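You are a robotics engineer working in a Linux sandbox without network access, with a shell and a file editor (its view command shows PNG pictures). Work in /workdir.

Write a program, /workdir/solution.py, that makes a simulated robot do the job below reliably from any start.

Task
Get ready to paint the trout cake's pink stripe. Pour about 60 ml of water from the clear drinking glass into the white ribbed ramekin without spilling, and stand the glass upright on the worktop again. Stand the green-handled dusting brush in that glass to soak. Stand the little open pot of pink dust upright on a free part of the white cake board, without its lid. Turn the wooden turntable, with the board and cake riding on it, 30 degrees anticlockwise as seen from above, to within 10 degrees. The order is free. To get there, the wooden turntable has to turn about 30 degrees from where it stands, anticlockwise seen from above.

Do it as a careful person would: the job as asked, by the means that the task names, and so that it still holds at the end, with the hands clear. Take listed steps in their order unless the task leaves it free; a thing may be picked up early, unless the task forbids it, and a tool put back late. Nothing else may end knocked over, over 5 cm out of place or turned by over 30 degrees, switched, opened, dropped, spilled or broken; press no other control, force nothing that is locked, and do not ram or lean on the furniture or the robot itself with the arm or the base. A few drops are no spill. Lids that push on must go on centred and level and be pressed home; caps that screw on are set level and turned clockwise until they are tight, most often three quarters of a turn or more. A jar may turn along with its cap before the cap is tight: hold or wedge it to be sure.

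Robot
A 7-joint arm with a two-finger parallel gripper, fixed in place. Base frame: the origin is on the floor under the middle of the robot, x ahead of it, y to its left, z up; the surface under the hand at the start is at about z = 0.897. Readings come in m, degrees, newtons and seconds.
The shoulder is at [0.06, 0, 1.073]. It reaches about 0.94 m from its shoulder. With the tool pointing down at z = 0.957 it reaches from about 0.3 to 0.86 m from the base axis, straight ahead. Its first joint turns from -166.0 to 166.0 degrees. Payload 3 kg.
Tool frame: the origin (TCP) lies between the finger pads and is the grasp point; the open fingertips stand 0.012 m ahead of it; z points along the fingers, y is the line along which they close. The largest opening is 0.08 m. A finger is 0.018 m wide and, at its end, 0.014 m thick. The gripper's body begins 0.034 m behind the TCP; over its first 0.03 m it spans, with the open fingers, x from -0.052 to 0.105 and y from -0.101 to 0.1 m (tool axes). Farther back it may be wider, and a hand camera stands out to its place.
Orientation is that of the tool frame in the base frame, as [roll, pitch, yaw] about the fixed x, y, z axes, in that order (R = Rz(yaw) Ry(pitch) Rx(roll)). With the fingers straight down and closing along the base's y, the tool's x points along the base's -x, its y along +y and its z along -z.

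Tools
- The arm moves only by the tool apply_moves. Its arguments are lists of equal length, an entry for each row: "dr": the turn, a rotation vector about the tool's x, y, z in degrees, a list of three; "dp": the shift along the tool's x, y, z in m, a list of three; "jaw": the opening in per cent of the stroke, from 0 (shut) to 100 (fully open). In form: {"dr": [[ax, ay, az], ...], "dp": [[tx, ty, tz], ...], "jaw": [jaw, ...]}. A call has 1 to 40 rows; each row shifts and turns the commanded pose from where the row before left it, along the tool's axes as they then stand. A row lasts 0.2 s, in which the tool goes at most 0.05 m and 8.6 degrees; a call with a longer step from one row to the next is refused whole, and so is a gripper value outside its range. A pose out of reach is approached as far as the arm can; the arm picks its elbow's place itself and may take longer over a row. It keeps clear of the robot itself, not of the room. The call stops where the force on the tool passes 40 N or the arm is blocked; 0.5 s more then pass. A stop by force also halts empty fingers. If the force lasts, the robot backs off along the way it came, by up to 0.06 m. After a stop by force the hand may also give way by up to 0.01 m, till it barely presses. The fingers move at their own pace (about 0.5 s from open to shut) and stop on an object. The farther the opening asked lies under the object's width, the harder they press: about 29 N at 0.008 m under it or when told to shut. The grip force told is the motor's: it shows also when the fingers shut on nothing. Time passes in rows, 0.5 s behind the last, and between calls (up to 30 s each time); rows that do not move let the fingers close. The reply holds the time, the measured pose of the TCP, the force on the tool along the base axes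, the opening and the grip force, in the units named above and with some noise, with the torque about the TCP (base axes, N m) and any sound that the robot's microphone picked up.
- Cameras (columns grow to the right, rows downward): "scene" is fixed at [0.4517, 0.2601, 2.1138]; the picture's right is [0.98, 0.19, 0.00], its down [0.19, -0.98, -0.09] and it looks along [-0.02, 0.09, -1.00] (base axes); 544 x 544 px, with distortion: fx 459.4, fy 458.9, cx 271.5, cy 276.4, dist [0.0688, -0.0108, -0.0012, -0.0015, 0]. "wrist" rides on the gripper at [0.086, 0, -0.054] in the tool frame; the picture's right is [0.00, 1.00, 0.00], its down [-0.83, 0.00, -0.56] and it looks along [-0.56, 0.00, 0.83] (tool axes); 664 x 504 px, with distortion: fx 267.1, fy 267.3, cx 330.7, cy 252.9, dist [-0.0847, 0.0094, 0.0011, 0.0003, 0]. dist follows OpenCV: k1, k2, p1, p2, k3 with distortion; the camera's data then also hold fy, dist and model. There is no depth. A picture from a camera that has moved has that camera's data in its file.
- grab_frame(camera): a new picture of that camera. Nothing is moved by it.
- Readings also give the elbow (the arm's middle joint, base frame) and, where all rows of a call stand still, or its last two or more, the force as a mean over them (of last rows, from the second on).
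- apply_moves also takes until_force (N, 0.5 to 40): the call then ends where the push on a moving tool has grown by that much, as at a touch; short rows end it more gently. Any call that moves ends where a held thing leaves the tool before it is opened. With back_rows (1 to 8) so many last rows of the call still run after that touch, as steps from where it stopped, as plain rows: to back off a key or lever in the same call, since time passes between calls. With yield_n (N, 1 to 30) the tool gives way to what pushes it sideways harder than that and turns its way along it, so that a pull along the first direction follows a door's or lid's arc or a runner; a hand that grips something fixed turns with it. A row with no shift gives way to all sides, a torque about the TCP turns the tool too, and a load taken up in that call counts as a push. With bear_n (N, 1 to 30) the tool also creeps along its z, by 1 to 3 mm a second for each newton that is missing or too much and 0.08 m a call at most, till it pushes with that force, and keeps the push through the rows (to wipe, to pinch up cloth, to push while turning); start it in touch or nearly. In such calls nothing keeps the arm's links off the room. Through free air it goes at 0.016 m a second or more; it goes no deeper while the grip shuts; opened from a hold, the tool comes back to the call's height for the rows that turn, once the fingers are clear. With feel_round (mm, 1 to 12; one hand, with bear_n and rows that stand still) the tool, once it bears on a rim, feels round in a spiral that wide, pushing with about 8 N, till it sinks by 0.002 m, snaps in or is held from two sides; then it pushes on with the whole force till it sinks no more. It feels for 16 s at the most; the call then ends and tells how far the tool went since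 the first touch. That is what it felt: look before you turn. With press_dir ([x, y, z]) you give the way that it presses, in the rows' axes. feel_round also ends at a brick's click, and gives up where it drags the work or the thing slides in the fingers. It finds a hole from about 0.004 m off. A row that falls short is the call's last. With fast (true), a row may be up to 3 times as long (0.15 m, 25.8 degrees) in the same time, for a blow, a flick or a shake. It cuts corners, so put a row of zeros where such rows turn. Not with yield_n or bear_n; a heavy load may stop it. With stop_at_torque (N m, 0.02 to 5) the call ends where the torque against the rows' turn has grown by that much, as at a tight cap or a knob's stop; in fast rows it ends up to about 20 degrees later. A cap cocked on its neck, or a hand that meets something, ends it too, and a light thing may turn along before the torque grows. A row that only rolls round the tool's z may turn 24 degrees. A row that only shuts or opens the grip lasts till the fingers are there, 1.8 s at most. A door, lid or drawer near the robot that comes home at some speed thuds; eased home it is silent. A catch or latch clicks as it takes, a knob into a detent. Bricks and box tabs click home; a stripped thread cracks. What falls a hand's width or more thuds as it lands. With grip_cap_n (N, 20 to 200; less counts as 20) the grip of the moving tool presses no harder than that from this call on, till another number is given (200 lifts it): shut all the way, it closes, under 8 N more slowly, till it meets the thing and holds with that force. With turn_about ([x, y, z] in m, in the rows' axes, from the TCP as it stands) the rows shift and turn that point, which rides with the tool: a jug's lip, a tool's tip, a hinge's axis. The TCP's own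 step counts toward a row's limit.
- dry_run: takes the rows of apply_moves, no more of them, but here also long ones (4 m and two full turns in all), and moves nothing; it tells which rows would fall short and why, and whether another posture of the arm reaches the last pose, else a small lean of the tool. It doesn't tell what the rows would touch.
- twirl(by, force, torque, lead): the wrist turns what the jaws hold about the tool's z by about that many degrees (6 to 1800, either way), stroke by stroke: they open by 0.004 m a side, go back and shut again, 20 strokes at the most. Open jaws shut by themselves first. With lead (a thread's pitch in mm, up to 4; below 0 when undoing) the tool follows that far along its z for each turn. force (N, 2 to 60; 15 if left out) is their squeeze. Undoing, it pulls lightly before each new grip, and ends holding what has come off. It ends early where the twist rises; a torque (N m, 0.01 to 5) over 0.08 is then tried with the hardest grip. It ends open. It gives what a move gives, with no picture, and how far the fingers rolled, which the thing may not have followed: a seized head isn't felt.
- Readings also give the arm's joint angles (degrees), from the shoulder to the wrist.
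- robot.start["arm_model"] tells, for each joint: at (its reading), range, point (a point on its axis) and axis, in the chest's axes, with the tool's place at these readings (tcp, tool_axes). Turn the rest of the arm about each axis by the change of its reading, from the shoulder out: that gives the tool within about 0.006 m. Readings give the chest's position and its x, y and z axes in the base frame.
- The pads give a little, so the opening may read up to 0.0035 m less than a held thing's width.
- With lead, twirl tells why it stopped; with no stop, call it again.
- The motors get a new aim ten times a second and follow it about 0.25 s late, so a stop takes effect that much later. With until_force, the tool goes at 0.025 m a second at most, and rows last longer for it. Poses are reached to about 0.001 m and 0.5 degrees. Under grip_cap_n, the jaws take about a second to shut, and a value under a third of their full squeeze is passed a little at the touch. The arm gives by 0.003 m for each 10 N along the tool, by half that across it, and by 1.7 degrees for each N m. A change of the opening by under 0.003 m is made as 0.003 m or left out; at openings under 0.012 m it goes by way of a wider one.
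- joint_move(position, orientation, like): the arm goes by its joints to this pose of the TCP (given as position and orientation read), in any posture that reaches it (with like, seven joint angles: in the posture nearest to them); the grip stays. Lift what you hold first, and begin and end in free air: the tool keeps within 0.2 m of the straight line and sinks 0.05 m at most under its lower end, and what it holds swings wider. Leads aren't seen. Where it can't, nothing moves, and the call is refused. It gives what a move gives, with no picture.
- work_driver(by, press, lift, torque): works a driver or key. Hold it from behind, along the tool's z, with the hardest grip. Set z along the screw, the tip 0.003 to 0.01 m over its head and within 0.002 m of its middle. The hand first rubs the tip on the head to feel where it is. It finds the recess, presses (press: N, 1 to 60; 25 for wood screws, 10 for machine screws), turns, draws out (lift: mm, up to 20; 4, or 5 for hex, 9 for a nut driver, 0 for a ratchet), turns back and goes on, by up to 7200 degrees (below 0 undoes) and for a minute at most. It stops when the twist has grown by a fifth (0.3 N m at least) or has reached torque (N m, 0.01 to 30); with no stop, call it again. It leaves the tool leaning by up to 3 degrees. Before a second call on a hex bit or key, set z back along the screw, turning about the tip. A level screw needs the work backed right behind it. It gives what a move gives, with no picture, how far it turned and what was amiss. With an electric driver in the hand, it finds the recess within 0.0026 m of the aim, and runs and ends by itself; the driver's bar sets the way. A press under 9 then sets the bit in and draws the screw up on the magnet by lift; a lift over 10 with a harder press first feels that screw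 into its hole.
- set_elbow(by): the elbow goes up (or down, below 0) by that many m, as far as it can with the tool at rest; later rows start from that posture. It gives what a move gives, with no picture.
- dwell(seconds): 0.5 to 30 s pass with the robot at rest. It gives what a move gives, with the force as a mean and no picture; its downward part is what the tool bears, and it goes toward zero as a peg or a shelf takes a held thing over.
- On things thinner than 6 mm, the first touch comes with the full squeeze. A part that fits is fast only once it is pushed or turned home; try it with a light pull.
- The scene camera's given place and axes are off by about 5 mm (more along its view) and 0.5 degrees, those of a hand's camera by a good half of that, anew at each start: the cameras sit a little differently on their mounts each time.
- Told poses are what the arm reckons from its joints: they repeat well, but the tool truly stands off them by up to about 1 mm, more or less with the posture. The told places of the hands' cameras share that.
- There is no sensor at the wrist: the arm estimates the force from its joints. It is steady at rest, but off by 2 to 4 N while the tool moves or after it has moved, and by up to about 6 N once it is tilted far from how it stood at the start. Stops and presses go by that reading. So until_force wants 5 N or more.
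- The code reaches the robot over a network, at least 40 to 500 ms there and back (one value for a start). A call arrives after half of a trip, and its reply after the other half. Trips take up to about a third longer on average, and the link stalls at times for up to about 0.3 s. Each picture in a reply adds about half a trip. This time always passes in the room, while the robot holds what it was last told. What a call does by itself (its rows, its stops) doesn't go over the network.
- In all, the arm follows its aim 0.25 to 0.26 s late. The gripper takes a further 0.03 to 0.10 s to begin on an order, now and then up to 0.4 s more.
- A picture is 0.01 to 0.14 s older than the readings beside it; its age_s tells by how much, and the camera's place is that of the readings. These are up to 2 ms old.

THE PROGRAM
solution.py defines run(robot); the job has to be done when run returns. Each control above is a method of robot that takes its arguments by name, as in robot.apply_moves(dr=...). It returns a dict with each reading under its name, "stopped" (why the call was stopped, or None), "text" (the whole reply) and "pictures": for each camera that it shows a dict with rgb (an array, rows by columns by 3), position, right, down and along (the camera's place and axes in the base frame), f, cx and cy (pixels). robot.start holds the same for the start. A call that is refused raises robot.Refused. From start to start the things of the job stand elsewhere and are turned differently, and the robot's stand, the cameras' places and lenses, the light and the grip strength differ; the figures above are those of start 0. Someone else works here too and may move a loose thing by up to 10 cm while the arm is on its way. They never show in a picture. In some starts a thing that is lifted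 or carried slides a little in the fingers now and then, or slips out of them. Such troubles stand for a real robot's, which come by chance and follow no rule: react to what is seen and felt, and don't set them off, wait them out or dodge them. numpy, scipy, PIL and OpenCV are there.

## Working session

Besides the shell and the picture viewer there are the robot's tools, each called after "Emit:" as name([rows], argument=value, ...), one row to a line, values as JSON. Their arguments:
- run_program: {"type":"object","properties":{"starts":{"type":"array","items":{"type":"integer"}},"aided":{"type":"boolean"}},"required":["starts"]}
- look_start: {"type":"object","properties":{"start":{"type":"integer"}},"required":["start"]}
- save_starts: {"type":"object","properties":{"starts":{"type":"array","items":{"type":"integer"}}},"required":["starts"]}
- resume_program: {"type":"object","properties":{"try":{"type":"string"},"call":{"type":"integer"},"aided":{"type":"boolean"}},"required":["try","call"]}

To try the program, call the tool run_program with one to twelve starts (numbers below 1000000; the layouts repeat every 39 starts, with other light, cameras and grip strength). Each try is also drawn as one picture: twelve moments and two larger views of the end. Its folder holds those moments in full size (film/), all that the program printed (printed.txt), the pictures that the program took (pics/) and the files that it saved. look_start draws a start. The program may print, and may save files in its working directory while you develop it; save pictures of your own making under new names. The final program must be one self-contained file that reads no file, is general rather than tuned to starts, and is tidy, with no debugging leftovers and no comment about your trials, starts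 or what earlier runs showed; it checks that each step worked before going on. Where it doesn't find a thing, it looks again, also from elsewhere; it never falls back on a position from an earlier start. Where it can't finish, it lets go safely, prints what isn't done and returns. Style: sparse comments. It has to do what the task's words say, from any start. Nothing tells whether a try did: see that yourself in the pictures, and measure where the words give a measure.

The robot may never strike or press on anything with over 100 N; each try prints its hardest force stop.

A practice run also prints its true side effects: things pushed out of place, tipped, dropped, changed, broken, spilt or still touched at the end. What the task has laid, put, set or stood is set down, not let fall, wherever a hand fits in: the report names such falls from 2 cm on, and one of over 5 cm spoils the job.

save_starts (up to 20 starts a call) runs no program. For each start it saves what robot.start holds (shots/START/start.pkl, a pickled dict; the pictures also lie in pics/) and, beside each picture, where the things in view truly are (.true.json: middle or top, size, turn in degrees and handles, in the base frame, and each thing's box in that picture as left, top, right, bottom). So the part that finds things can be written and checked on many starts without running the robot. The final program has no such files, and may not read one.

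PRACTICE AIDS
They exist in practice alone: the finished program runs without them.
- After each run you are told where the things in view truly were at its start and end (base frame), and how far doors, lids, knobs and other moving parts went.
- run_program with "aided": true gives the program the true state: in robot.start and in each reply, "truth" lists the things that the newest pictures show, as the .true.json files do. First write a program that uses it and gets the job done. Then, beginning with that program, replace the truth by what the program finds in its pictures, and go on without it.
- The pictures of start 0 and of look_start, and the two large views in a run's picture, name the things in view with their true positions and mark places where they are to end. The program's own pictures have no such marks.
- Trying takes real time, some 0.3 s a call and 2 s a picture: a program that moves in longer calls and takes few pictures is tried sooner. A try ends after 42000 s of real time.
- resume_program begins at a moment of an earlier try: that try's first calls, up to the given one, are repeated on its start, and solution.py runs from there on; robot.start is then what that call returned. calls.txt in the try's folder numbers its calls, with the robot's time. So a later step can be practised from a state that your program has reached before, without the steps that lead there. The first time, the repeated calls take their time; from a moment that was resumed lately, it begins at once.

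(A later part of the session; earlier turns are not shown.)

```bash
cd /workdir; ls; ls dev; cat dev/p1_geom.py dev/p2_view.py
```

```text
dev
pics
runs
shots
solution.py
start0
tab.py
tab2.py
cam.py
e1.py
e2.py
e3.py
e4.py
e5.py
e6.py
e7.py
mont.py
p1_geom.py
p2_view.py
p3_find.py
p4_kin.py
t_cal.py
t_col.py
t_find.py
t_glass.py
t_glass2.py
t_kin.py
t_m2.py
t_meas.py
v1.py
v2.py
v3.py
x_base.py
"""Gets ready to paint the trout cake: turntable, pink dust, water and brush."""
import warnings

import cv2
import numpy as np
from scipy import ndimage
from scipy.optimize import brentq, least_squares
from scipy.spatial.transform import Rotation

Z = np.array([0.0, 0.0, 1.0])

TURN_DEGREES = 30.0
POUR_ML = 60.0
ROUGH_WORKTOP_Z = 0.9

# Sizes of the things, in metres; heights count from the worktop.
BOARD_HALF, BOARD_TOP = np.array([0.254, 0.189]), 0.048
CLUTTER_TOP, CAKE_TOP, CAKE_BEYOND_STRIPE = 0.078, 0.130, 0.075
WOOD_R, WOOD_TOP = 0.207, 0.036
GLASS_R, GLASS_FOOT_R, GLASS_RIM_R, GLASS_H = 0.034, 0.029, 0.0329, 0.0755
GLASS_INNER_R, GLASS_TAPER, GLASS_DEPTH = 0.0321, 0.072, 0.065
RAMEKIN_R, RAMEKIN_RIM_R, RAMEKIN_H = 0.045, 0.0422, 0.046
POT_R, POT_H, DUST_H = 0.0145, 0.028, 0.014
BRUSH_HANDLE, BRUSH_FERRULE, BRUSH_HEAD, BRUSH_AXIS_H = 0.128, 0.043, 0.075, 0.007
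BRUSH_GRIP = 0.052

FINGERTIP, STROKE = 0.012, 0.08
CAMERA_PLACE, CAMERA_AXIS = np.array([0.086, 0.0, -0.054]), np.array([-0.56, 0.0, 0.83])


class Failed(Exception):
    pass


# ---------------------------------------------------------------- geometry

def unit(v):
    v = np.asarray(v, float)
    return v / np.linalg.norm(v, axis=-1, keepdims=True)


def rot(axis, degrees):
    return Rotation.from_rotvec(unit(axis) * np.radians(degrees)).as_matrix()


def heading(degrees):
    a = np.radians(degrees)
    return np.stack([np.cos(a), np.sin(a), np.zeros_like(a)], -1)


def azimuth(v):
    return float(np.degrees(np.arctan2(v[1], v[0])))


def wrap(degrees, period=360):
    return (degrees + period / 2) % period - period / 2


def apart(a, b):
    return float(np.hypot(a[0] - b[0], a[1] - b[1]))


def at_height(p, z):
    return np.array([p[0], p[1], z])


def angle_between(a, b):
    return float(np.degrees(np.arccos(np.clip(unit(a) @ unit(b), -1, 1))))


def tool(camera_azimuth, lean=0.0):
    """Fingers down with the camera's side toward an azimuth, then leaning so that this side rises."""
    h, c, s = heading(camera_azimuth), np.cos(np.radians(lean)), np.sin(np.radians(lean))
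    x, z = c * h + s * Z, s * h - c * Z
    return np.column_stack([x, np.cross(z, x), z])


def circle(radius, n=72):
    return radius * heading(np.arange(n) * 360.0 / n)


def best_fit(score, centre, spread, first=1500, rounds=12):
    """Maximises a score that takes many parameter rows at once; returns the best row and its score."""
    rng = np.random.default_rng(0)
    centre, spread = np.asarray(centre, float), np.asarray(spread, float)
    rows = np.vstack([centre, centre + spread * rng.uniform(-1, 1, (first, len(centre)))])
    for _ in range(rounds):
        elite = rows[np.argsort(-score(rows))[:24]]
        a, b, c = rng.integers(0, [[6], [24], [24]], (3, 200))
        rows = np.vstack([elite, elite[a] + rng.uniform(0.1, 1, (200, 1)) * (elite[b] - elite[c])])
        rows = np.clip(rows, centre - spread, centre + spread)
    scores = score(rows)
    return rows[np.argmax(scores)], float(scores.max())


# ---------------------------------------------------------------- cameras

class View:
    """A picture with its camera; hand is the tool's pose for the camera that rides on it."""

    def __init__(self, picture, hand=None, opening=STROKE):
        rgb = np.array(picture["rgb"], np.float32)
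        light = rgb.min(-1)
        white = rgb[light >= np.percentile(light, 92)].mean(0)
        self.rgb = rgb * (200 / np.maximum(white, 1))
        self.focal = np.array([picture["f"], picture.get("fy", picture["f"])])
        self.centre = np.array([picture["cx"], picture["cy"]])
        self.dist = np.array(picture.get("dist", np.zeros(5)), float)
        self.told_position = np.array(picture["position"], float)
        self.told_axes = Rotation.from_matrix(
            np.column_stack([picture["right"], picture["down"], picture["along"]])).as_matrix()
        self.hand = hand
        self.correct(np.zeros(6))
        self.clear = np.ones(self.rgb.shape[:2], np.uint8)
        if hand is not None:
            self.mask_hand(opening)

    def correct(self, mount):
        self.position = self.told_position + self.told_axes @ mount[:3]
        self.axes = self.told_axes @ Rotation.from_rotvec(mount[3:]).as_matrix()

    def mask_hand(self, opening):
        p, R = self.hand
        parts = [[(0.024, y + dy, z) for dy in (0, 0.02) for z in (-0.033, -0.06)]
                 for y in np.arange(-0.1, 0.09, 0.02)]
        for side in (-1, 1):
            for outline in ([(0, 0.012), (0.014, 0.012), (0, -0.011), (0.014, -0.011)],
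                            [(0.005, -0.008), (0.015, -0.008), (0.01, -0.036), (0.027, -0.036), (0.027, -0.022)]):
                parts.append([(x, side * (opening / 2 + y), z) for x in (-0.011, 0.011) for y, z in outline])
        for part in parts:
            self.hide(p + np.array(part) @ R.T)
        self.clear = cv2.erode(self.clear, np.ones((25, 25), np.uint8))

    def hide(self, points):
        cv2.fillConvexPoly(self.clear, cv2.convexHull(self.project(points).astype(np.int32)), 0)

    def project(self, points):
        c = (np.asarray(points, float) - self.position) @ self.axes
        depth = np.maximum(c[..., 2], 1e-3)
        x, y = np.clip(c[..., 0] / depth, -4, 4), np.clip(c[..., 1] / depth, -4, 4)
        k1, k2, p1, p2, k3 = self.dist
        r = np.minimum(x * x + y * y, 3.5)
        gain = 1 + r * (k1 + r * (k2 + r * k3))
        bent = [x * gain + 2 * p1 * x * y + p2 * (r + 2 * x * x), y * gain + p1 * (r + 2 * y * y) + 2 * p2 * x * y]
        return np.stack(bent, -1) * self.focal + self.centre

    def own_rays(self, pixels):
        K = np.array([[self.focal[0], 0, self.centre[0]], [0, self.focal[1], self.centre[1]], [0, 0, 1]])
        flat = cv2.undistortPointsIter(np.array(pixels, float).reshape(-1, 1, 2), K, self.dist, None, None,
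                                       (cv2.TERM_CRITERIA_COUNT, 30, 0))[:, 0]
        return unit(np.column_stack([flat, np.ones(len(flat))]))

    def slide_to(self, point, z):
        """Where the line of sight through a point meets the height z."""
        ray = np.asarray(point) - self.position
        return self.position + ray * (z - self.position[2]) / ray[..., 2:]

    def sample(self, points):
        """Colours at a 2-D array of points, and which of them are in sight."""
        px = self.project(points).astype(np.float32)
        colour = cv2.remap(self.rgb, px, None, cv2.INTER_LINEAR, borderMode=cv2.BORDER_REPLICATE)
        return colour, cv2.remap(self.clear, px, None, cv2.INTER_NEAREST) > 0


class Grid:
    """A level square of points: columns run along the base's x, rows along its y."""

    def __init__(self, centre, half, step):
        self.step = step
        self.corner = np.asarray(centre, float) - [half, half, 0]
        cells = np.arange(int(round(2 * half / step)) + 1)
        self.points = self.point(np.stack(np.meshgrid(cells, cells), -1))

    def point(self, cell):
        cell = np.asarray(cell, float)
        return self.corner + np.concatenate([cell, np.zeros_like(cell[..., :1])], -1) * self.step

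    def cell(self, point):
        return (np.asarray(point) - self.corner)[..., :2] / self.step


def worktop_features(view, z):
    grid = Grid(view.slide_to(view.position + unit(view.axes[:, 2] - Z), z), 0.36, 0.001)
    colour, seen = view.sample(grid.points)
    grey = np.clip(colour.mean(-1), 0, 255).astype(np.uint8)
    mask = cv2.erode(seen.astype(np.uint8), np.ones((15, 15), np.uint8))
    keys, marks = cv2.SIFT_create(3000, contrastThreshold=0.006, enable_precise_upscale=True).detectAndCompute(grey, mask)
    return grid.point(np.reshape([k.pt for k in keys], (-1, 2))), marks


def calibrate(views, z_guess):
    """The hand camera's error on its mount and the worktop's height, from marks seen in several views."""
    features = [worktop_features(v, z_guess) for v in views]
    pairs = []
    for i, (points_a, marks_a) in enumerate(features):
        for j, (points_b, marks_b) in enumerate(features[:i]):
            if min(len(points_a), len(points_b)) < 10:
                continue
            found = [(m.queryIdx, m.trainIdx) for m, n in cv2.BFMatcher().knnMatch(marks_a, marks_b, k=2)
                     if m.distance < 0.8 * n.distance and apart(points_a[m.queryIdx], points_b[m.trainIdx]) < 0.05]
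            if len(found) >= 8:
                a, b = np.array(found).T
                pairs.append((views[i], views[i].own_rays(views[i].project(points_a[a])),
                              views[j], views[j].own_rays(views[j].project(points_b[b]))))
    if len(pairs) < 3:
        return None

    def meet(mount):
        for view in views:
            view.correct(mount)
        misses, heights = [], []
        for one, rays_a, other, rays_b in pairs:
            a, b, base = rays_a @ one.axes.T, rays_b @ other.axes.T, other.position - one.position
            n = np.cross(a, b)
            size = np.linalg.norm(n, axis=1) + 1e-9
            reach = np.sum(np.cross(base, b) * n, 1) / size ** 2
            spread = np.hypot(np.linalg.norm(np.cross(base, a), axis=1), np.linalg.norm(np.cross(base, b), axis=1))
            misses.append(n @ base / spread * one.focal[0])
            heights.append(np.where(size > 0.2, one.position[2] + reach * a[:, 2], np.nan))
        return np.concatenate(misses), np.concatenate(heights)

    usual = np.array([0.004] * 3 + [0.007] * 3)
    mount = np.zeros(6)
    for scale in (3.0, 0.5):
        mount = least_squares(lambda m: np.concatenate([meet(m)[0], 0.3 * m / usual]), mount,
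                              loss="cauchy", f_scale=scale, x_scale=usual).x
    misses, heights = meet(mount)
    heights = heights[(np.abs(misses) < 1) & (np.abs(heights - z_guess) < 0.03)]
    if len(heights) < 30:
        return None
    z = np.median(heights)
    z = float(np.median(heights[np.abs(heights - z) <= 0.004]))
    print("DBG calib", len(misses), len(heights), np.median(np.abs(misses)).round(2), (mount[:3] * 1000).round(1), np.degrees(mount[3:]).round(2), round(z, 4))
    return mount, z
```

```bash
cd /workdir; cat dev/p3_find.py dev/p4_kin.py
```

```text
# ---------------------------------------------------------------- finding things

def lightness(colour):
    return np.log(colour.mean(-1) + 10)


def tint(colour, more, less):
    return np.log((colour[..., "rgb".index(more)] + 8) / (colour[..., "rgb".index(less)] + 8))


def is_pink(colour):
    return (tint(colour, "r", "g") > 0.42) & (tint(colour, "b", "g") > 0.07)


def is_green(colour):
    return (tint(colour, "g", "r") > 0.17) & (tint(colour, "g", "b") > 0.02) & (colour[..., 0] < 110)


def dark_line(inner, line, outer):
    return np.clip((np.minimum(inner, outer) - line) / 0.2, -0.3, 1)


def bright_line(inner, line, outer):
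    return dark_line(-inner, -line, -outer)


def step_down(inner, outer):
    return np.clip((inner - outer) / 0.25, -0.3, 1)


def blobs(mask, grid, least_area):
    labels, count = ndimage.label(mask)
    areas = np.bincount(labels.ravel()) * grid.step ** 2
    return [grid.points[labels == i] for i in range(1, count + 1) if areas[i] >= least_area]


def outline_score(views, outlines, feature, vote, counts=True):
    """Mean vote along parallel outlines, each an array of candidates by points."""
    total = seen_total = 0
    for view in views:
        colours, seen = zip(*map(view.sample, outlines))
        seen = np.all(seen, 0) & counts
        total = total + (vote(*map(feature, colours)) * seen).sum(1)
        seen_total = seen_total + seen.sum(1)
    return total / np.maximum(seen_total, 0.5 * len(views) * outlines[0].shape[1])


def find_ring(views, near, half, radii, vote):
    """The best level ring around a point, at that point's height, and its score."""
    step = 0.002 if half > 0.2 else 0.001
    grid = Grid(near, half + radii[-1], step)
    size = grid.points.shape[:2]
    total, seen_total = np.zeros(size, np.float32), np.zeros(size, np.float32)

    def moved(image, offset):
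        return cv2.warpAffine(image, np.array([[1, 0, -offset[0] / step], [0, 1, -offset[1] / step]]), size)

    for view in views:
        colour, seen = view.sample(grid.points)
        light, seen = lightness(colour), seen.astype(np.float32)
        for way in circle(1, 36):
            counts = moved(seen, radii[-1] * way)
            total += counts * vote(*[moved(light, r * way) for r in radii])
            seen_total += counts
    rough = grid.points[np.unravel_index(np.argmax(total / (seen_total + 18)), size)]
    views = [v for v in views if v.sample((rough + circle(radii[1]))[None])[1].mean() > 0.4] or views

    def score(rows):
        centres = np.column_stack([rows, np.full(len(rows), near[2])])[:, None]
        return outline_score(views, [centres + circle(r) for r in radii], lightness, vote)

    found, quality = best_fit(score, rough[:2], [0.003, 0.003], first=200, rounds=3)
    return at_height(found, near[2]), quality


def find_glass(views, near, half, z):
    """The middle of the glass's rim."""
    rim, quality = find_ring(views, at_height(near, z + GLASS_H), half, GLASS_RIM_R + np.array([-0.0025, 0, 0.0025]), dark_line)
    DBG("glass", rim, quality)
    return rim if quality > 0.25 else None


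def find_ramekin(views, near, half, z):
    """The middle of the ramekin's rim."""
    rim, quality = find_ring(views, at_height(near, z + RAMEKIN_H), half, RAMEKIN_RIM_R + np.array([-0.0055, 0, 0.0045]), bright_line)
    DBG("ramekin", rim, quality)
    return rim if quality > 0.4 else None


def pink_spots(view, near, half, z):
    grid = Grid(at_height(near, z + DUST_H), half, 0.002 if half > 0.2 else 0.0007)
    colour, seen = view.sample(grid.points)
    spots = []
    for blob in blobs(is_pink(cv2.GaussianBlur(colour, (0, 0), 0.7)) & seen, grid, 1.2e-4):
        centre, radius = cv2.minEnclosingCircle((blob[:, :2] * 1000).astype(np.float32))
        centre = at_height(np.array(centre) / 1000, z + DUST_H)
        if 7 < radius < 24 and view.sample((centre + circle(POT_R, 12))[None])[1].all():
            spots.append(centre)
    return spots


def find_pot(views, near, half, z):
    """The top of the dust in the pink pot; its height tells it from the dusty lid and the cake."""
    spots = [(view, spot) for view in views for spot in pink_spots(view, near, half, z)]
    meetings = []
    for i, (one, a) in enumerate(spots):
        for other, b in spots[:i]:
            slopes = [(p - v.position) / (p - v.position)[2] for v, p in ((one, a), (other, b))]
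            parallax = slopes[0] - slopes[1]
            if one is not other and parallax @ parallax > 0.03:
                rise = (b - a) @ parallax / (parallax @ parallax)
                if -0.022 < rise < 0.1 and np.linalg.norm(a - b + rise * parallax) < 0.005:
                    meetings.append(a + rise * slopes[0])
    best, most = None, 0
    for point in meetings:
        group = [m for m in meetings if apart(m, point) < 0.015]
        middle = np.median(group, 0)
        if 0.006 < middle[2] - z < 0.024 and len(group) > most:
            best, most = middle, len(group)
    DBG("pot", best, most, [round(m[2] - z, 4) for m in meetings][:12])
    return None if best is None else at_height(best, z + DUST_H)


def find_brush(views, near, half, z):
    """Where the lying brush's green handle meets its ferrule, and the way to the bristles."""
    grid = Grid(at_height(near, z + BRUSH_AXIS_H), half + BRUSH_HANDLE, 0.0015 if half > 0.2 else 0.001)
    best, least = None, 1.0
    for view in views:
        colour, seen = view.sample(grid.points)
        green = is_green(cv2.GaussianBlur(colour, (0, 0), 1.0)) & seen
        for blob in blobs(ndimage.binary_closing(green, iterations=2), grid, 3e-4):
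            middle = blob.mean(0)
            axis = np.linalg.eigh(np.cov(blob.T))[1][:, 2]
            across = np.cross(Z, axis)
            length = np.ptp(blob @ axis)
            if not 0.07 < length < 0.15 or np.std(blob @ across) > 0.005:
                continue
            for way in (axis, -axis):
                neck = middle + way * np.percentile((blob - middle) @ way, 99.6)
                line = neck + np.linspace(0.003, BRUSH_HEAD - 0.005, 30)[:, None] * way
                strip, in_sight = view.sample(np.stack([line + d * across for d in (-0.002, 0, 0.002)]))
                light = lightness(strip).mean(0)
                if in_sight.mean() > 0.8 and light[:16].mean() - light[20:].mean() > 0.25 and is_green(strip).mean() < 0.2:
                    doubt = abs(length - BRUSH_HANDLE) + 0.05 * np.linalg.norm(neck - view.position)
                    if doubt < least:
                        best, least = (neck, way), doubt
    DBG("brush", best, least)
    return best


class Board:
    """The cake board's top, with maps of what stands on it once they are drawn."""

    STEP, HALF = 0.004, 0.4

    def __init__(self, centre, yaw):
        self.centre, self.yaw = centre, yaw
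        self.plan = Grid(np.zeros(3), self.HALF, self.STEP)
        self.to_cake = self.to_clutter = np.maximum(self.outside(self.world(self.plan.points)), 0)

    def world(self, local):
        return self.centre + local @ rot(Z, self.yaw).T

    def local(self, points):
        return (points - self.centre) @ rot(Z, self.yaw)

    def outside(self, points):
        """Level distance beyond the board's edge, below 0 over the board."""
        over = np.abs(self.local(points)[..., :2]) - BOARD_HALF
        return np.linalg.norm(np.maximum(over, 0), axis=-1) + np.minimum(over.max(-1), 0)

    def distances(self, points):
        """Level distances to the cake's body and to anything that isn't bare board."""
        cell = np.clip(np.rint(self.plan.cell(self.local(points))).astype(int), 0, len(self.to_cake) - 1)
        return self.to_cake[cell[..., 1], cell[..., 0]], self.to_clutter[cell[..., 1], cell[..., 0]]

    def map_cake(self, views):
        points = self.world(self.plan.points) + Z * (CAKE_TOP - BOARD_TOP - 0.015)
        pink = np.any([is_pink(colour) & seen for colour, seen in (v.sample(points) for v in views)], 0)
        pink = ndimage.binary_opening(pink & (self.outside(points) < 0), iterations=2)
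        if pink.sum() * self.STEP ** 2 > 0.008:
            self.to_cake = np.maximum(ndimage.distance_transform_edt(~pink) * self.STEP - CAKE_BEYOND_STRIPE, 0)

    def map_clutter(self, view):
        points = self.world(self.plan.points)
        colour, seen = view.sample(points)
        inside = self.outside(points) < -0.008
        light = np.where(inside & seen, colour[..., 0], 0)
        bare = seen & (np.abs(tint(colour, "g", "r")) < 0.12) & (light > 0.72 * ndimage.maximum_filter(light, 15))
        bare &= light > 0.55 * light.max()
        self.to_clutter = ndimage.distance_transform_edt(bare | ~inside) * self.STEP


def fit_board(views, centre, yaw, spread):
    """The middle of the board's top and its turn, from its four edges."""
    along = np.linspace(-0.95, 0.95, 24)
    sides = [(np.array(n), np.array(t)) for n, t in (((1, 0), (0, 1)), ((-1, 0), (0, 1)), ((0, 1), (1, 0)), ((0, -1), (1, 0)))]
    edge = np.vstack([(n + along[:, None] * t) * BOARD_HALF for n, t in sides])
    outward = np.repeat([n for n, _ in sides], len(along), 0)

    def outline(rows, offset):
        u, v = (edge + offset * outward).T
        middle = np.column_stack([rows[:, :2], np.full(len(rows), centre[2])])
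        return middle[:, None] + u[:, None] * heading(rows[:, 2:]) + v[:, None] * heading(rows[:, 2:] + 90)

    pose = [centre[0], centre[1], yaw]
    for gap in (0.02, 0.008, 0.004):
        pose, quality = best_fit(
            lambda rows: outline_score(views, [outline(rows, -gap), outline(rows, gap)],
                                       lambda colour: np.log(np.maximum(colour[..., 2], 90)), step_down),
            pose, spread, first=4000 if spread[2] > 10 else 500, rounds=6)
        spread = [gap, gap, 250 * gap]
    DBG("board", pose, quality)
    return (at_height(pose, centre[2]), float(pose[2])) if quality > 0.45 else None


def find_board(view, z):
    grid = Grid([0.3, 0, z + CAKE_TOP], 0.9, 0.004)
    colour, seen = view.sample(grid.points)
    for stripe in sorted(blobs(is_pink(colour) & seen, grid, 0.003), key=len, reverse=True)[:2]:
        found = fit_board([view], at_height(stripe.mean(0), z + BOARD_TOP), 0.0, [0.13, 0.13, 100])
        if found:
            return Board(*found)
    return None


def find_pivot(views, board):
    """The middle of the turntable's top, from the arc of wood that shows beside the board."""
    z = board.centre[2] - BOARD_TOP + WOOD_TOP

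    def score(rows, gap):
        centres = np.column_stack([rows, np.full(len(rows), z)])[:, None]
        inner, outer = centres + circle(WOOD_R - gap, 180), centres + circle(WOOD_R + gap, 180)
        return outline_score(views, [inner, outer], lambda colour: 2 * np.minimum(tint(colour, "r", "b"), 0.7),
                             step_down, board.outside(inner) > 0.006)

    pivot, spread = board.centre[:2], 0.11
    for gap in (0.012, 0.004):
        pivot, quality = best_fit(lambda rows: score(rows, gap), pivot, [spread, spread], first=1000, rounds=4)
        spread = 0.025
    DBG("pivot", pivot, quality)
    return at_height(pivot, z) if quality > 0.15 else None


def water_depth(views, rim):
    """How far the water's surface lies below the rim of the standing glass."""
    depths = np.arange(0.006, GLASS_DEPTH - 0.002, 0.0002)
    radii = (GLASS_INNER_R - GLASS_TAPER * depths)[:, None, None]
    centres = (rim - depths[:, None] * Z)[:, None]
    scores = np.mean([outline_score(views, [centres + (radii + d) * circle(1, 180) for d in (-gap, gap)],
                                    lambda colour: tint(colour, "b", "r"), step_down)
                      for gap in (0.0005, 0.001, 0.0016)], 0)
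    DBG("depth", depths[np.argmax(scores)], scores.max())
    return float(depths[np.argmax(scores)]) if scores.max() > 0.12 else None


def fit_held_glass(view, rim, axis):
    """The middle of the rim and the axis of a glass between the fingers, given where they should be."""
    _, R = view.hand
    closing = R[:, 1]
    ahead = unit(np.cross(closing, axis))
    ring = circle(1, 90) @ np.array([ahead, np.cross(axis, ahead), axis])

    def turns(rows):
        return Rotation.from_rotvec(np.radians(rows[:, 3:4] * closing + rows[:, 4:] * ahead)).as_matrix()

    def score(rows, gap):
        centres = (rim + rows[:, :3] @ np.array([ahead, closing, axis]))[:, None]
        ways = ring @ turns(rows).transpose(0, 2, 1)
        return outline_score([view], [centres + (GLASS_RIM_R + d) * ways for d in (-gap, 0, gap)],
                             lambda colour: 0.25 * lightness(colour), dark_line)

    pose, quality = best_fit(lambda rows: score(rows, 0.0025), np.zeros(5), [0.012, 0.006, 0.014, 15, 2], first=6000, rounds=25)
    pose, _ = best_fit(lambda rows: score(rows, 0.0014), pose, [0.002, 0.002, 0.002, 4, 3], first=500, rounds=15)
    DBG("held glass", pose, quality)
    if quality < 0.25:
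        return None
    return rim + pose[:3] @ np.array([ahead, closing, axis]), turns(pose[None])[0] @ axis


# ---------------------------------------------------------------- the arm

class Kinematics:
    """The arm's model; every method works on a batch of postures."""

    def __init__(self, start):
        model = start["arm_model"]
        chest, axes = np.array(start["chest position"]), np.array(start["chest axes"])
        self.zero = np.array(model["at"])
        self.low, self.high = np.array(model["range"]).T
        self.points = chest + np.array(model["point"]) @ axes
        self.axes = unit(np.array(model["axis"]) @ axes)
        self.tcp = chest + np.array(model["tcp"]) @ axes
        self.tool = Rotation.from_matrix((np.array(model["tool_axes"]) @ axes).T).as_matrix()
        self.shoulder = self.points[1]

    def forward(self, q):
        R, shift = np.tile(np.eye(3), (len(q), 1, 1)), np.zeros((len(q), 3))
        points, axes = [], []
        for point, axis, angle in zip(self.points, self.axes, np.radians(q - self.zero).T):
            points.append(R @ point + shift)
            axes.append(R @ axis)
            R = R @ Rotation.from_rotvec(angle[:, None] * axis).as_matrix()
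            shift = points[-1] - R @ point
        return R @ self.tcp + shift, R @ self.tool, np.stack(points, 1), np.stack(axes, 1)
```

```bash
cd /workdir; cat dev/x_base.py; cat dev/e7.py; cat dev/cam.py dev/t_cal.py dev/t_find.py dev/mont.py
```

```text
import numpy as np, cv2, pickle, time
from scipy.spatial.transform import Rotation as Rot
Z=np.array([0,0,1.])
def unit(v): v=np.asarray(v,float); return v/np.linalg.norm(v)
def rot(axis,deg): return Rot.from_rotvec(unit(axis)*np.radians(deg)).as_matrix()
def heading(a): return np.array([np.cos(np.radians(a)),np.sin(np.radians(a)),0])
def tool(cam_az,lift=0):
    """tool x (camera side) toward azimuth cam_az, raised by lift degrees"""
    h=heading(cam_az); c,s=np.cos(np.radians(lift)),np.sin(np.radians(lift))
    x=c*h+s*Z; z=s*h-c*Z
    return np.column_stack([x,np.cross(z,x),z])
class A:
    def __init__(s,robot):
        s.r=robot; s.take(robot.start); s.jaw=100*min(1,robot.start['grip_width']/0.08); s.log=[]
        s.cp,s.cR=s.p.copy(),s.R.copy()
    def take(s,o):
        s.o=o; s.p=np.array(o['position']); s.R=Rot.from_euler('xyz',o['orientation'],degrees=True).as_matrix(); s.q=np.array(o['joint angles']); return o
    def path(s,poses,v=0.04,w=8,jaw=None,**k):
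        p,R=s.cp,s.cR; dr=[];dp=[]
        if jaw is not None: s.jaw=jaw
        for p1,R1 in poses:
            p1=np.array(p1,float)
            rv=Rot.from_matrix(R.T@R1).as_rotvec(); n=int(max(1,np.ceil(np.linalg.norm(p1-p)/v),np.ceil(np.degrees(np.linalg.norm(rv))/w)))
            for i in range(n):
                Ri=R@Rot.from_rotvec(rv*i/n).as_matrix()
                dp.append((Ri.T@(p1-p)/n).tolist()); dr.append(np.degrees(rv/n).tolist())
            p,R=p1,R1
        for i in range(0,len(dr),40):
            o=s.take(s.r.apply_moves(dr=dr[i:i+40],dp=dp[i:i+40],jaw=[s.jaw]*len(dr[i:i+40]),**k))
            if o['stopped']:
                print('STOP',o['stopped']); s.cp,s.cR=s.p.copy(),s.R.copy(); return o
        s.cp,s.cR=p,R
        print('err mm',np.round((s.p-p)*1000,1),'deg %.2f'%np.degrees(Rot.from_matrix(R.T@s.R).magnitude()),s.q,o['wrist_force'],o['grip_width'])
        return o
    def go(s,p,R=None,**k): return s.path([(p,s.cR if R is None else R)],**k)
    def grip(s,jaw,n=1,**k):
        s.jaw=jaw; return s.take(s.r.apply_moves(dr=[[0,0,0]]*n,dp=[[0,0,0]]*n,jaw=[jaw]*n,**k))
    def jm(s,p,R,like=None):
        k={} if like is None else {'like':[float(x) for x in like]}
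        o=s.take(s.r.joint_move(position=[float(x) for x in p],orientation=Rot.from_matrix(R).as_euler('xyz',degrees=True).tolist(),**k))
        s.cp,s.cR=np.array(p,float),R
        print('jm err mm',np.round((s.p-p)*1000,1),s.q,o['time'],o['stopped'])
        return o
    def pic(s,cam='wrist',name=None):
        o=s.r.grab_frame(camera=cam); P=dict(o['pictures'][cam]); P['tcp']=s.p.copy(); P['R']=s.R.copy(); P['truth']=o.get('truth'); P['name']=name;P['cam']=cam
        s.log.append(P); return o
    def save(s): pickle.dump(s.log,open('log.pkl','wb'))
def truth(o):
    t=o['truth']
    if isinstance(t,dict): t=t.get('things',t)
    return {x['name']:x for x in t}
def run(robot):
    a=A(robot)
    T=truth(robot.start)
    zt=T['water glass']['foot_top_z'][0]
    azof=lambda g:np.degrees(np.arctan2(g[1],g[0]-0.06))
    def aim(t,d,R): return t-R@np.array([-0.56,0,0.83])*d-R@np.array([0.086,0,-0.054]),R
    def pic(n): a.grip(a.jaw); return a.pic(name=n)
    g=np.array(T['water glass']['centre']); g[2]=zt
    b=np.array(T['dusting brush']['centre']); by=T['dusting brush']['yaw']+90
    p=np.array(T['pink dust pot']['centre'])
    o=np.array(T['wooden turntable']['pivot'])
    w=o-heading(azof(o))*0.1
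    a.jm(*aim(w,0.42,tool(azof(w)+180,15))); pic('board')
    a.jm(*aim(g,0.38,tool(azof(g)+180,10))); pic('cal')
    a.jm(*aim(g,0.38,tool(azof(g)+270,10))); pic('cal')
    a.jm(*aim(g,0.38,tool(azof(g),34)),[azof(g),0,0,130,0,20,-180]); pic('cal')
    a.go(*aim(p,0.25,tool(azof(p),45))); pic('pot')
    a.go(*aim(p,0.17,tool(azof(p),34))); pic('pot')
    a.go(p+Z*0.003); pic('pot')
    r=a.grip(0,3,grip_cap_n=20); print(r['grip_width'],r['gripper_force'])
    a.go(p+Z*0.08); print(truth(pic('potheld')).get('pink dust pot'))
    a.go(p+Z*0.0035,v=0.01); a.grip(60,3,grip_cap_n=200); a.go(p+Z*0.2-heading(azof(p))*0.1)
    R=tool(by,12)
    G=b-heading(by)*0.025; G[2]=zt+0.0145
    a.jm(G+Z*0.22,R); pic('brush')
    a.grip(40); a.go(G+Z*0.08); pic('brush')
    a.go(G+Z*0.01); r=a.go(G-Z*0.004,v=0.001,until_force=5); print(r['position'],zt)
    a.go(a.p+Z*0.0012); pic('brush'); G=a.p.copy()
    r=a.grip(0,3); print(r['grip_width'],r['gripper_force'])
    a.go(G+Z*0.17,v=0.015); print(truth(pic('held')).get('dusting brush'))
    tip=b+heading(by)*0.1025+Z*0.003
    tt=R.T@(tip-G)
    R2=tool(azof(g)+180,12-62); h=heading(azof(g))
    P=lambda s,z:g+h*s+Z*z-R2@tt
    a.go(P(0,0.11),R2,v=0.015,w=4); print(truth(pic('held')).get('dusting brush'))
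    a.go(P(0,0.08),v=0.01); a.go(P(-0.015,0.015),v=0.005); r=pic('in'); print(truth(r).get('dusting brush'))
    a.grip(35,5); a.go(a.p-R2[:,2]*0.06+Z*0.02,v=0.01); pic('out'); a.go(a.p+Z*0.15); pic('out')
    a.go(*aim(g+Z*0.07,0.33,tool(azof(g)+180,0))); print(truth(pic('out')).get('dusting brush')); a.pic('scene')
    a.save()
    print('.'*1500)
import numpy as np, cv2, pickle
def proj(P,X):
    R=np.array([P['right'],P['down'],P['along']]); c=(np.asarray(X,float)-P['position'])@R.T
    x,y=c[...,0]/c[...,2],c[...,1]/c[...,2]; k1,k2,p1,p2,k3=P['dist']; r=x*x+y*y; g=1+k1*r+k2*r*r+k3*r**3
    return np.stack([P['f']*(x*g+2*p1*x*y+p2*(r+2*x*x))+P['cx'],P['fy']*(y*g+p1*(r+2*y*y)+2*p2*x*y)+P['cy']],-1)
import json
def shot(s):
    d=pickle.load(open(f'/workdir/shots/{s}/start.pkl','rb')); T={}
    for c in ('wrist','scene'):
        for t in json.load(open(f'/workdir/shots/{s}/pics/000_{c}.true.json'))['things']: T[t['name']]=t
    return d,T
def heading(a): return np.array([np.cos(np.radians(a)),np.sin(np.radians(a)),0])
exec(open('p1_geom.py').read()+open('p2_view.py').read())
import pickle,time
def load(run):
    L=pickle.load(open(f'/workdir/runs/{run}/log.pkl','rb'))
    return [View(P,(P['tcp'],P['R'])) for P in L if P['cam']=='wrist']
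if __name__=='__main__':
    V=load('006_start0')
    for idx in ([0,1,2],[0,1,2,4],[0,1,2,3,4,5],[0,2,4]):
        t=time.time(); calibrate([V[i] for i in idx],0.9); print(time.time()-t)
    V=load('003_start8')
    for idx in ([0,2,4],[0,1,2,4,5],[0,1,2,3,4,5,6]):
        t=time.time(); calibrate([V[i] for i in idx],0.9); print(time.time()-t)
    cv2.imwrite('/workdir/pics/a.png',(V[0].rgb*(0.5+0.5*V[0].clear[...,None]))[...,::-1])
import sys,time
from cam import shot
exec(''.join(open(f).read() for f in ('p1_geom.py','p2_view.py','p3_find.py')))
LAST={}
def DBG(n,*a): LAST[n]=a
for s in range(40):
    d,T=shot(s); z=T['ramekin']['foot_top_z'][0]
    S=View(d['pictures']['scene']); W=View(d['pictures']['wrist'],(np.array(d['position']),Rotation.from_euler('xyz',d['orientation'],degrees=True).as_matrix()))
    out='%2d'%s; t0=time.time()
    e=lambda p,n:'%4d'%(1000*apart(p,T[n]['centre']))
    b=find_board(S,0.9)
    if b:
        out+=' B%s %4.1f q%.2f'%(e(b.centre,'cake board'),wrap(b.yaw-T['cake board']['yaw'],180),LAST['board'][1])
        p=find_pivot([S],b); out+=' T%s q%.2f'%(e(LAST['pivot'][0],'wooden turntable'),LAST['pivot'][1])
    else: out+=' no board %s'%(LAST['board'],)
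    for v in (S,W):
        out+=' |'
        find_glass([v],[0.5,-0.2],0.75,z); out+=' G%s q%.2f'%(e(LAST['glass'][0],'water glass'),LAST['glass'][1])
        find_ramekin([v],[0.5,-0.2],0.75,z); out+=' R%s q%.2f'%(e(LAST['ramekin'][0],'ramekin'),LAST['ramekin'][1])
        r=find_brush([v],[0.5,-0.2],0.6,z)
        out+=' br%s %4.0f'%(e(r[0]-r[1]*0.028,'dusting brush'),wrap(azimuth(r[1])-90-T['dusting brush']['yaw'])) if r else ' br   -    -'
    print(out,'%.0fs'%(time.time()-t0))
import sys
from PIL import Image
out,cols=sys.argv[1],int(sys.argv[2]); fs=sys.argv[3:]
ims=[Image.open(f) for f in fs]
w=max(i.width for i in ims);h=max(i.height for i in ims)
m=Image.new('RGB',(w*cols,h*((len(ims)+cols-1)//cols)))
for i,im in enumerate(ims): m.paste(im,(w*(i%cols),h*(i//cols)))
m.save(out)
```

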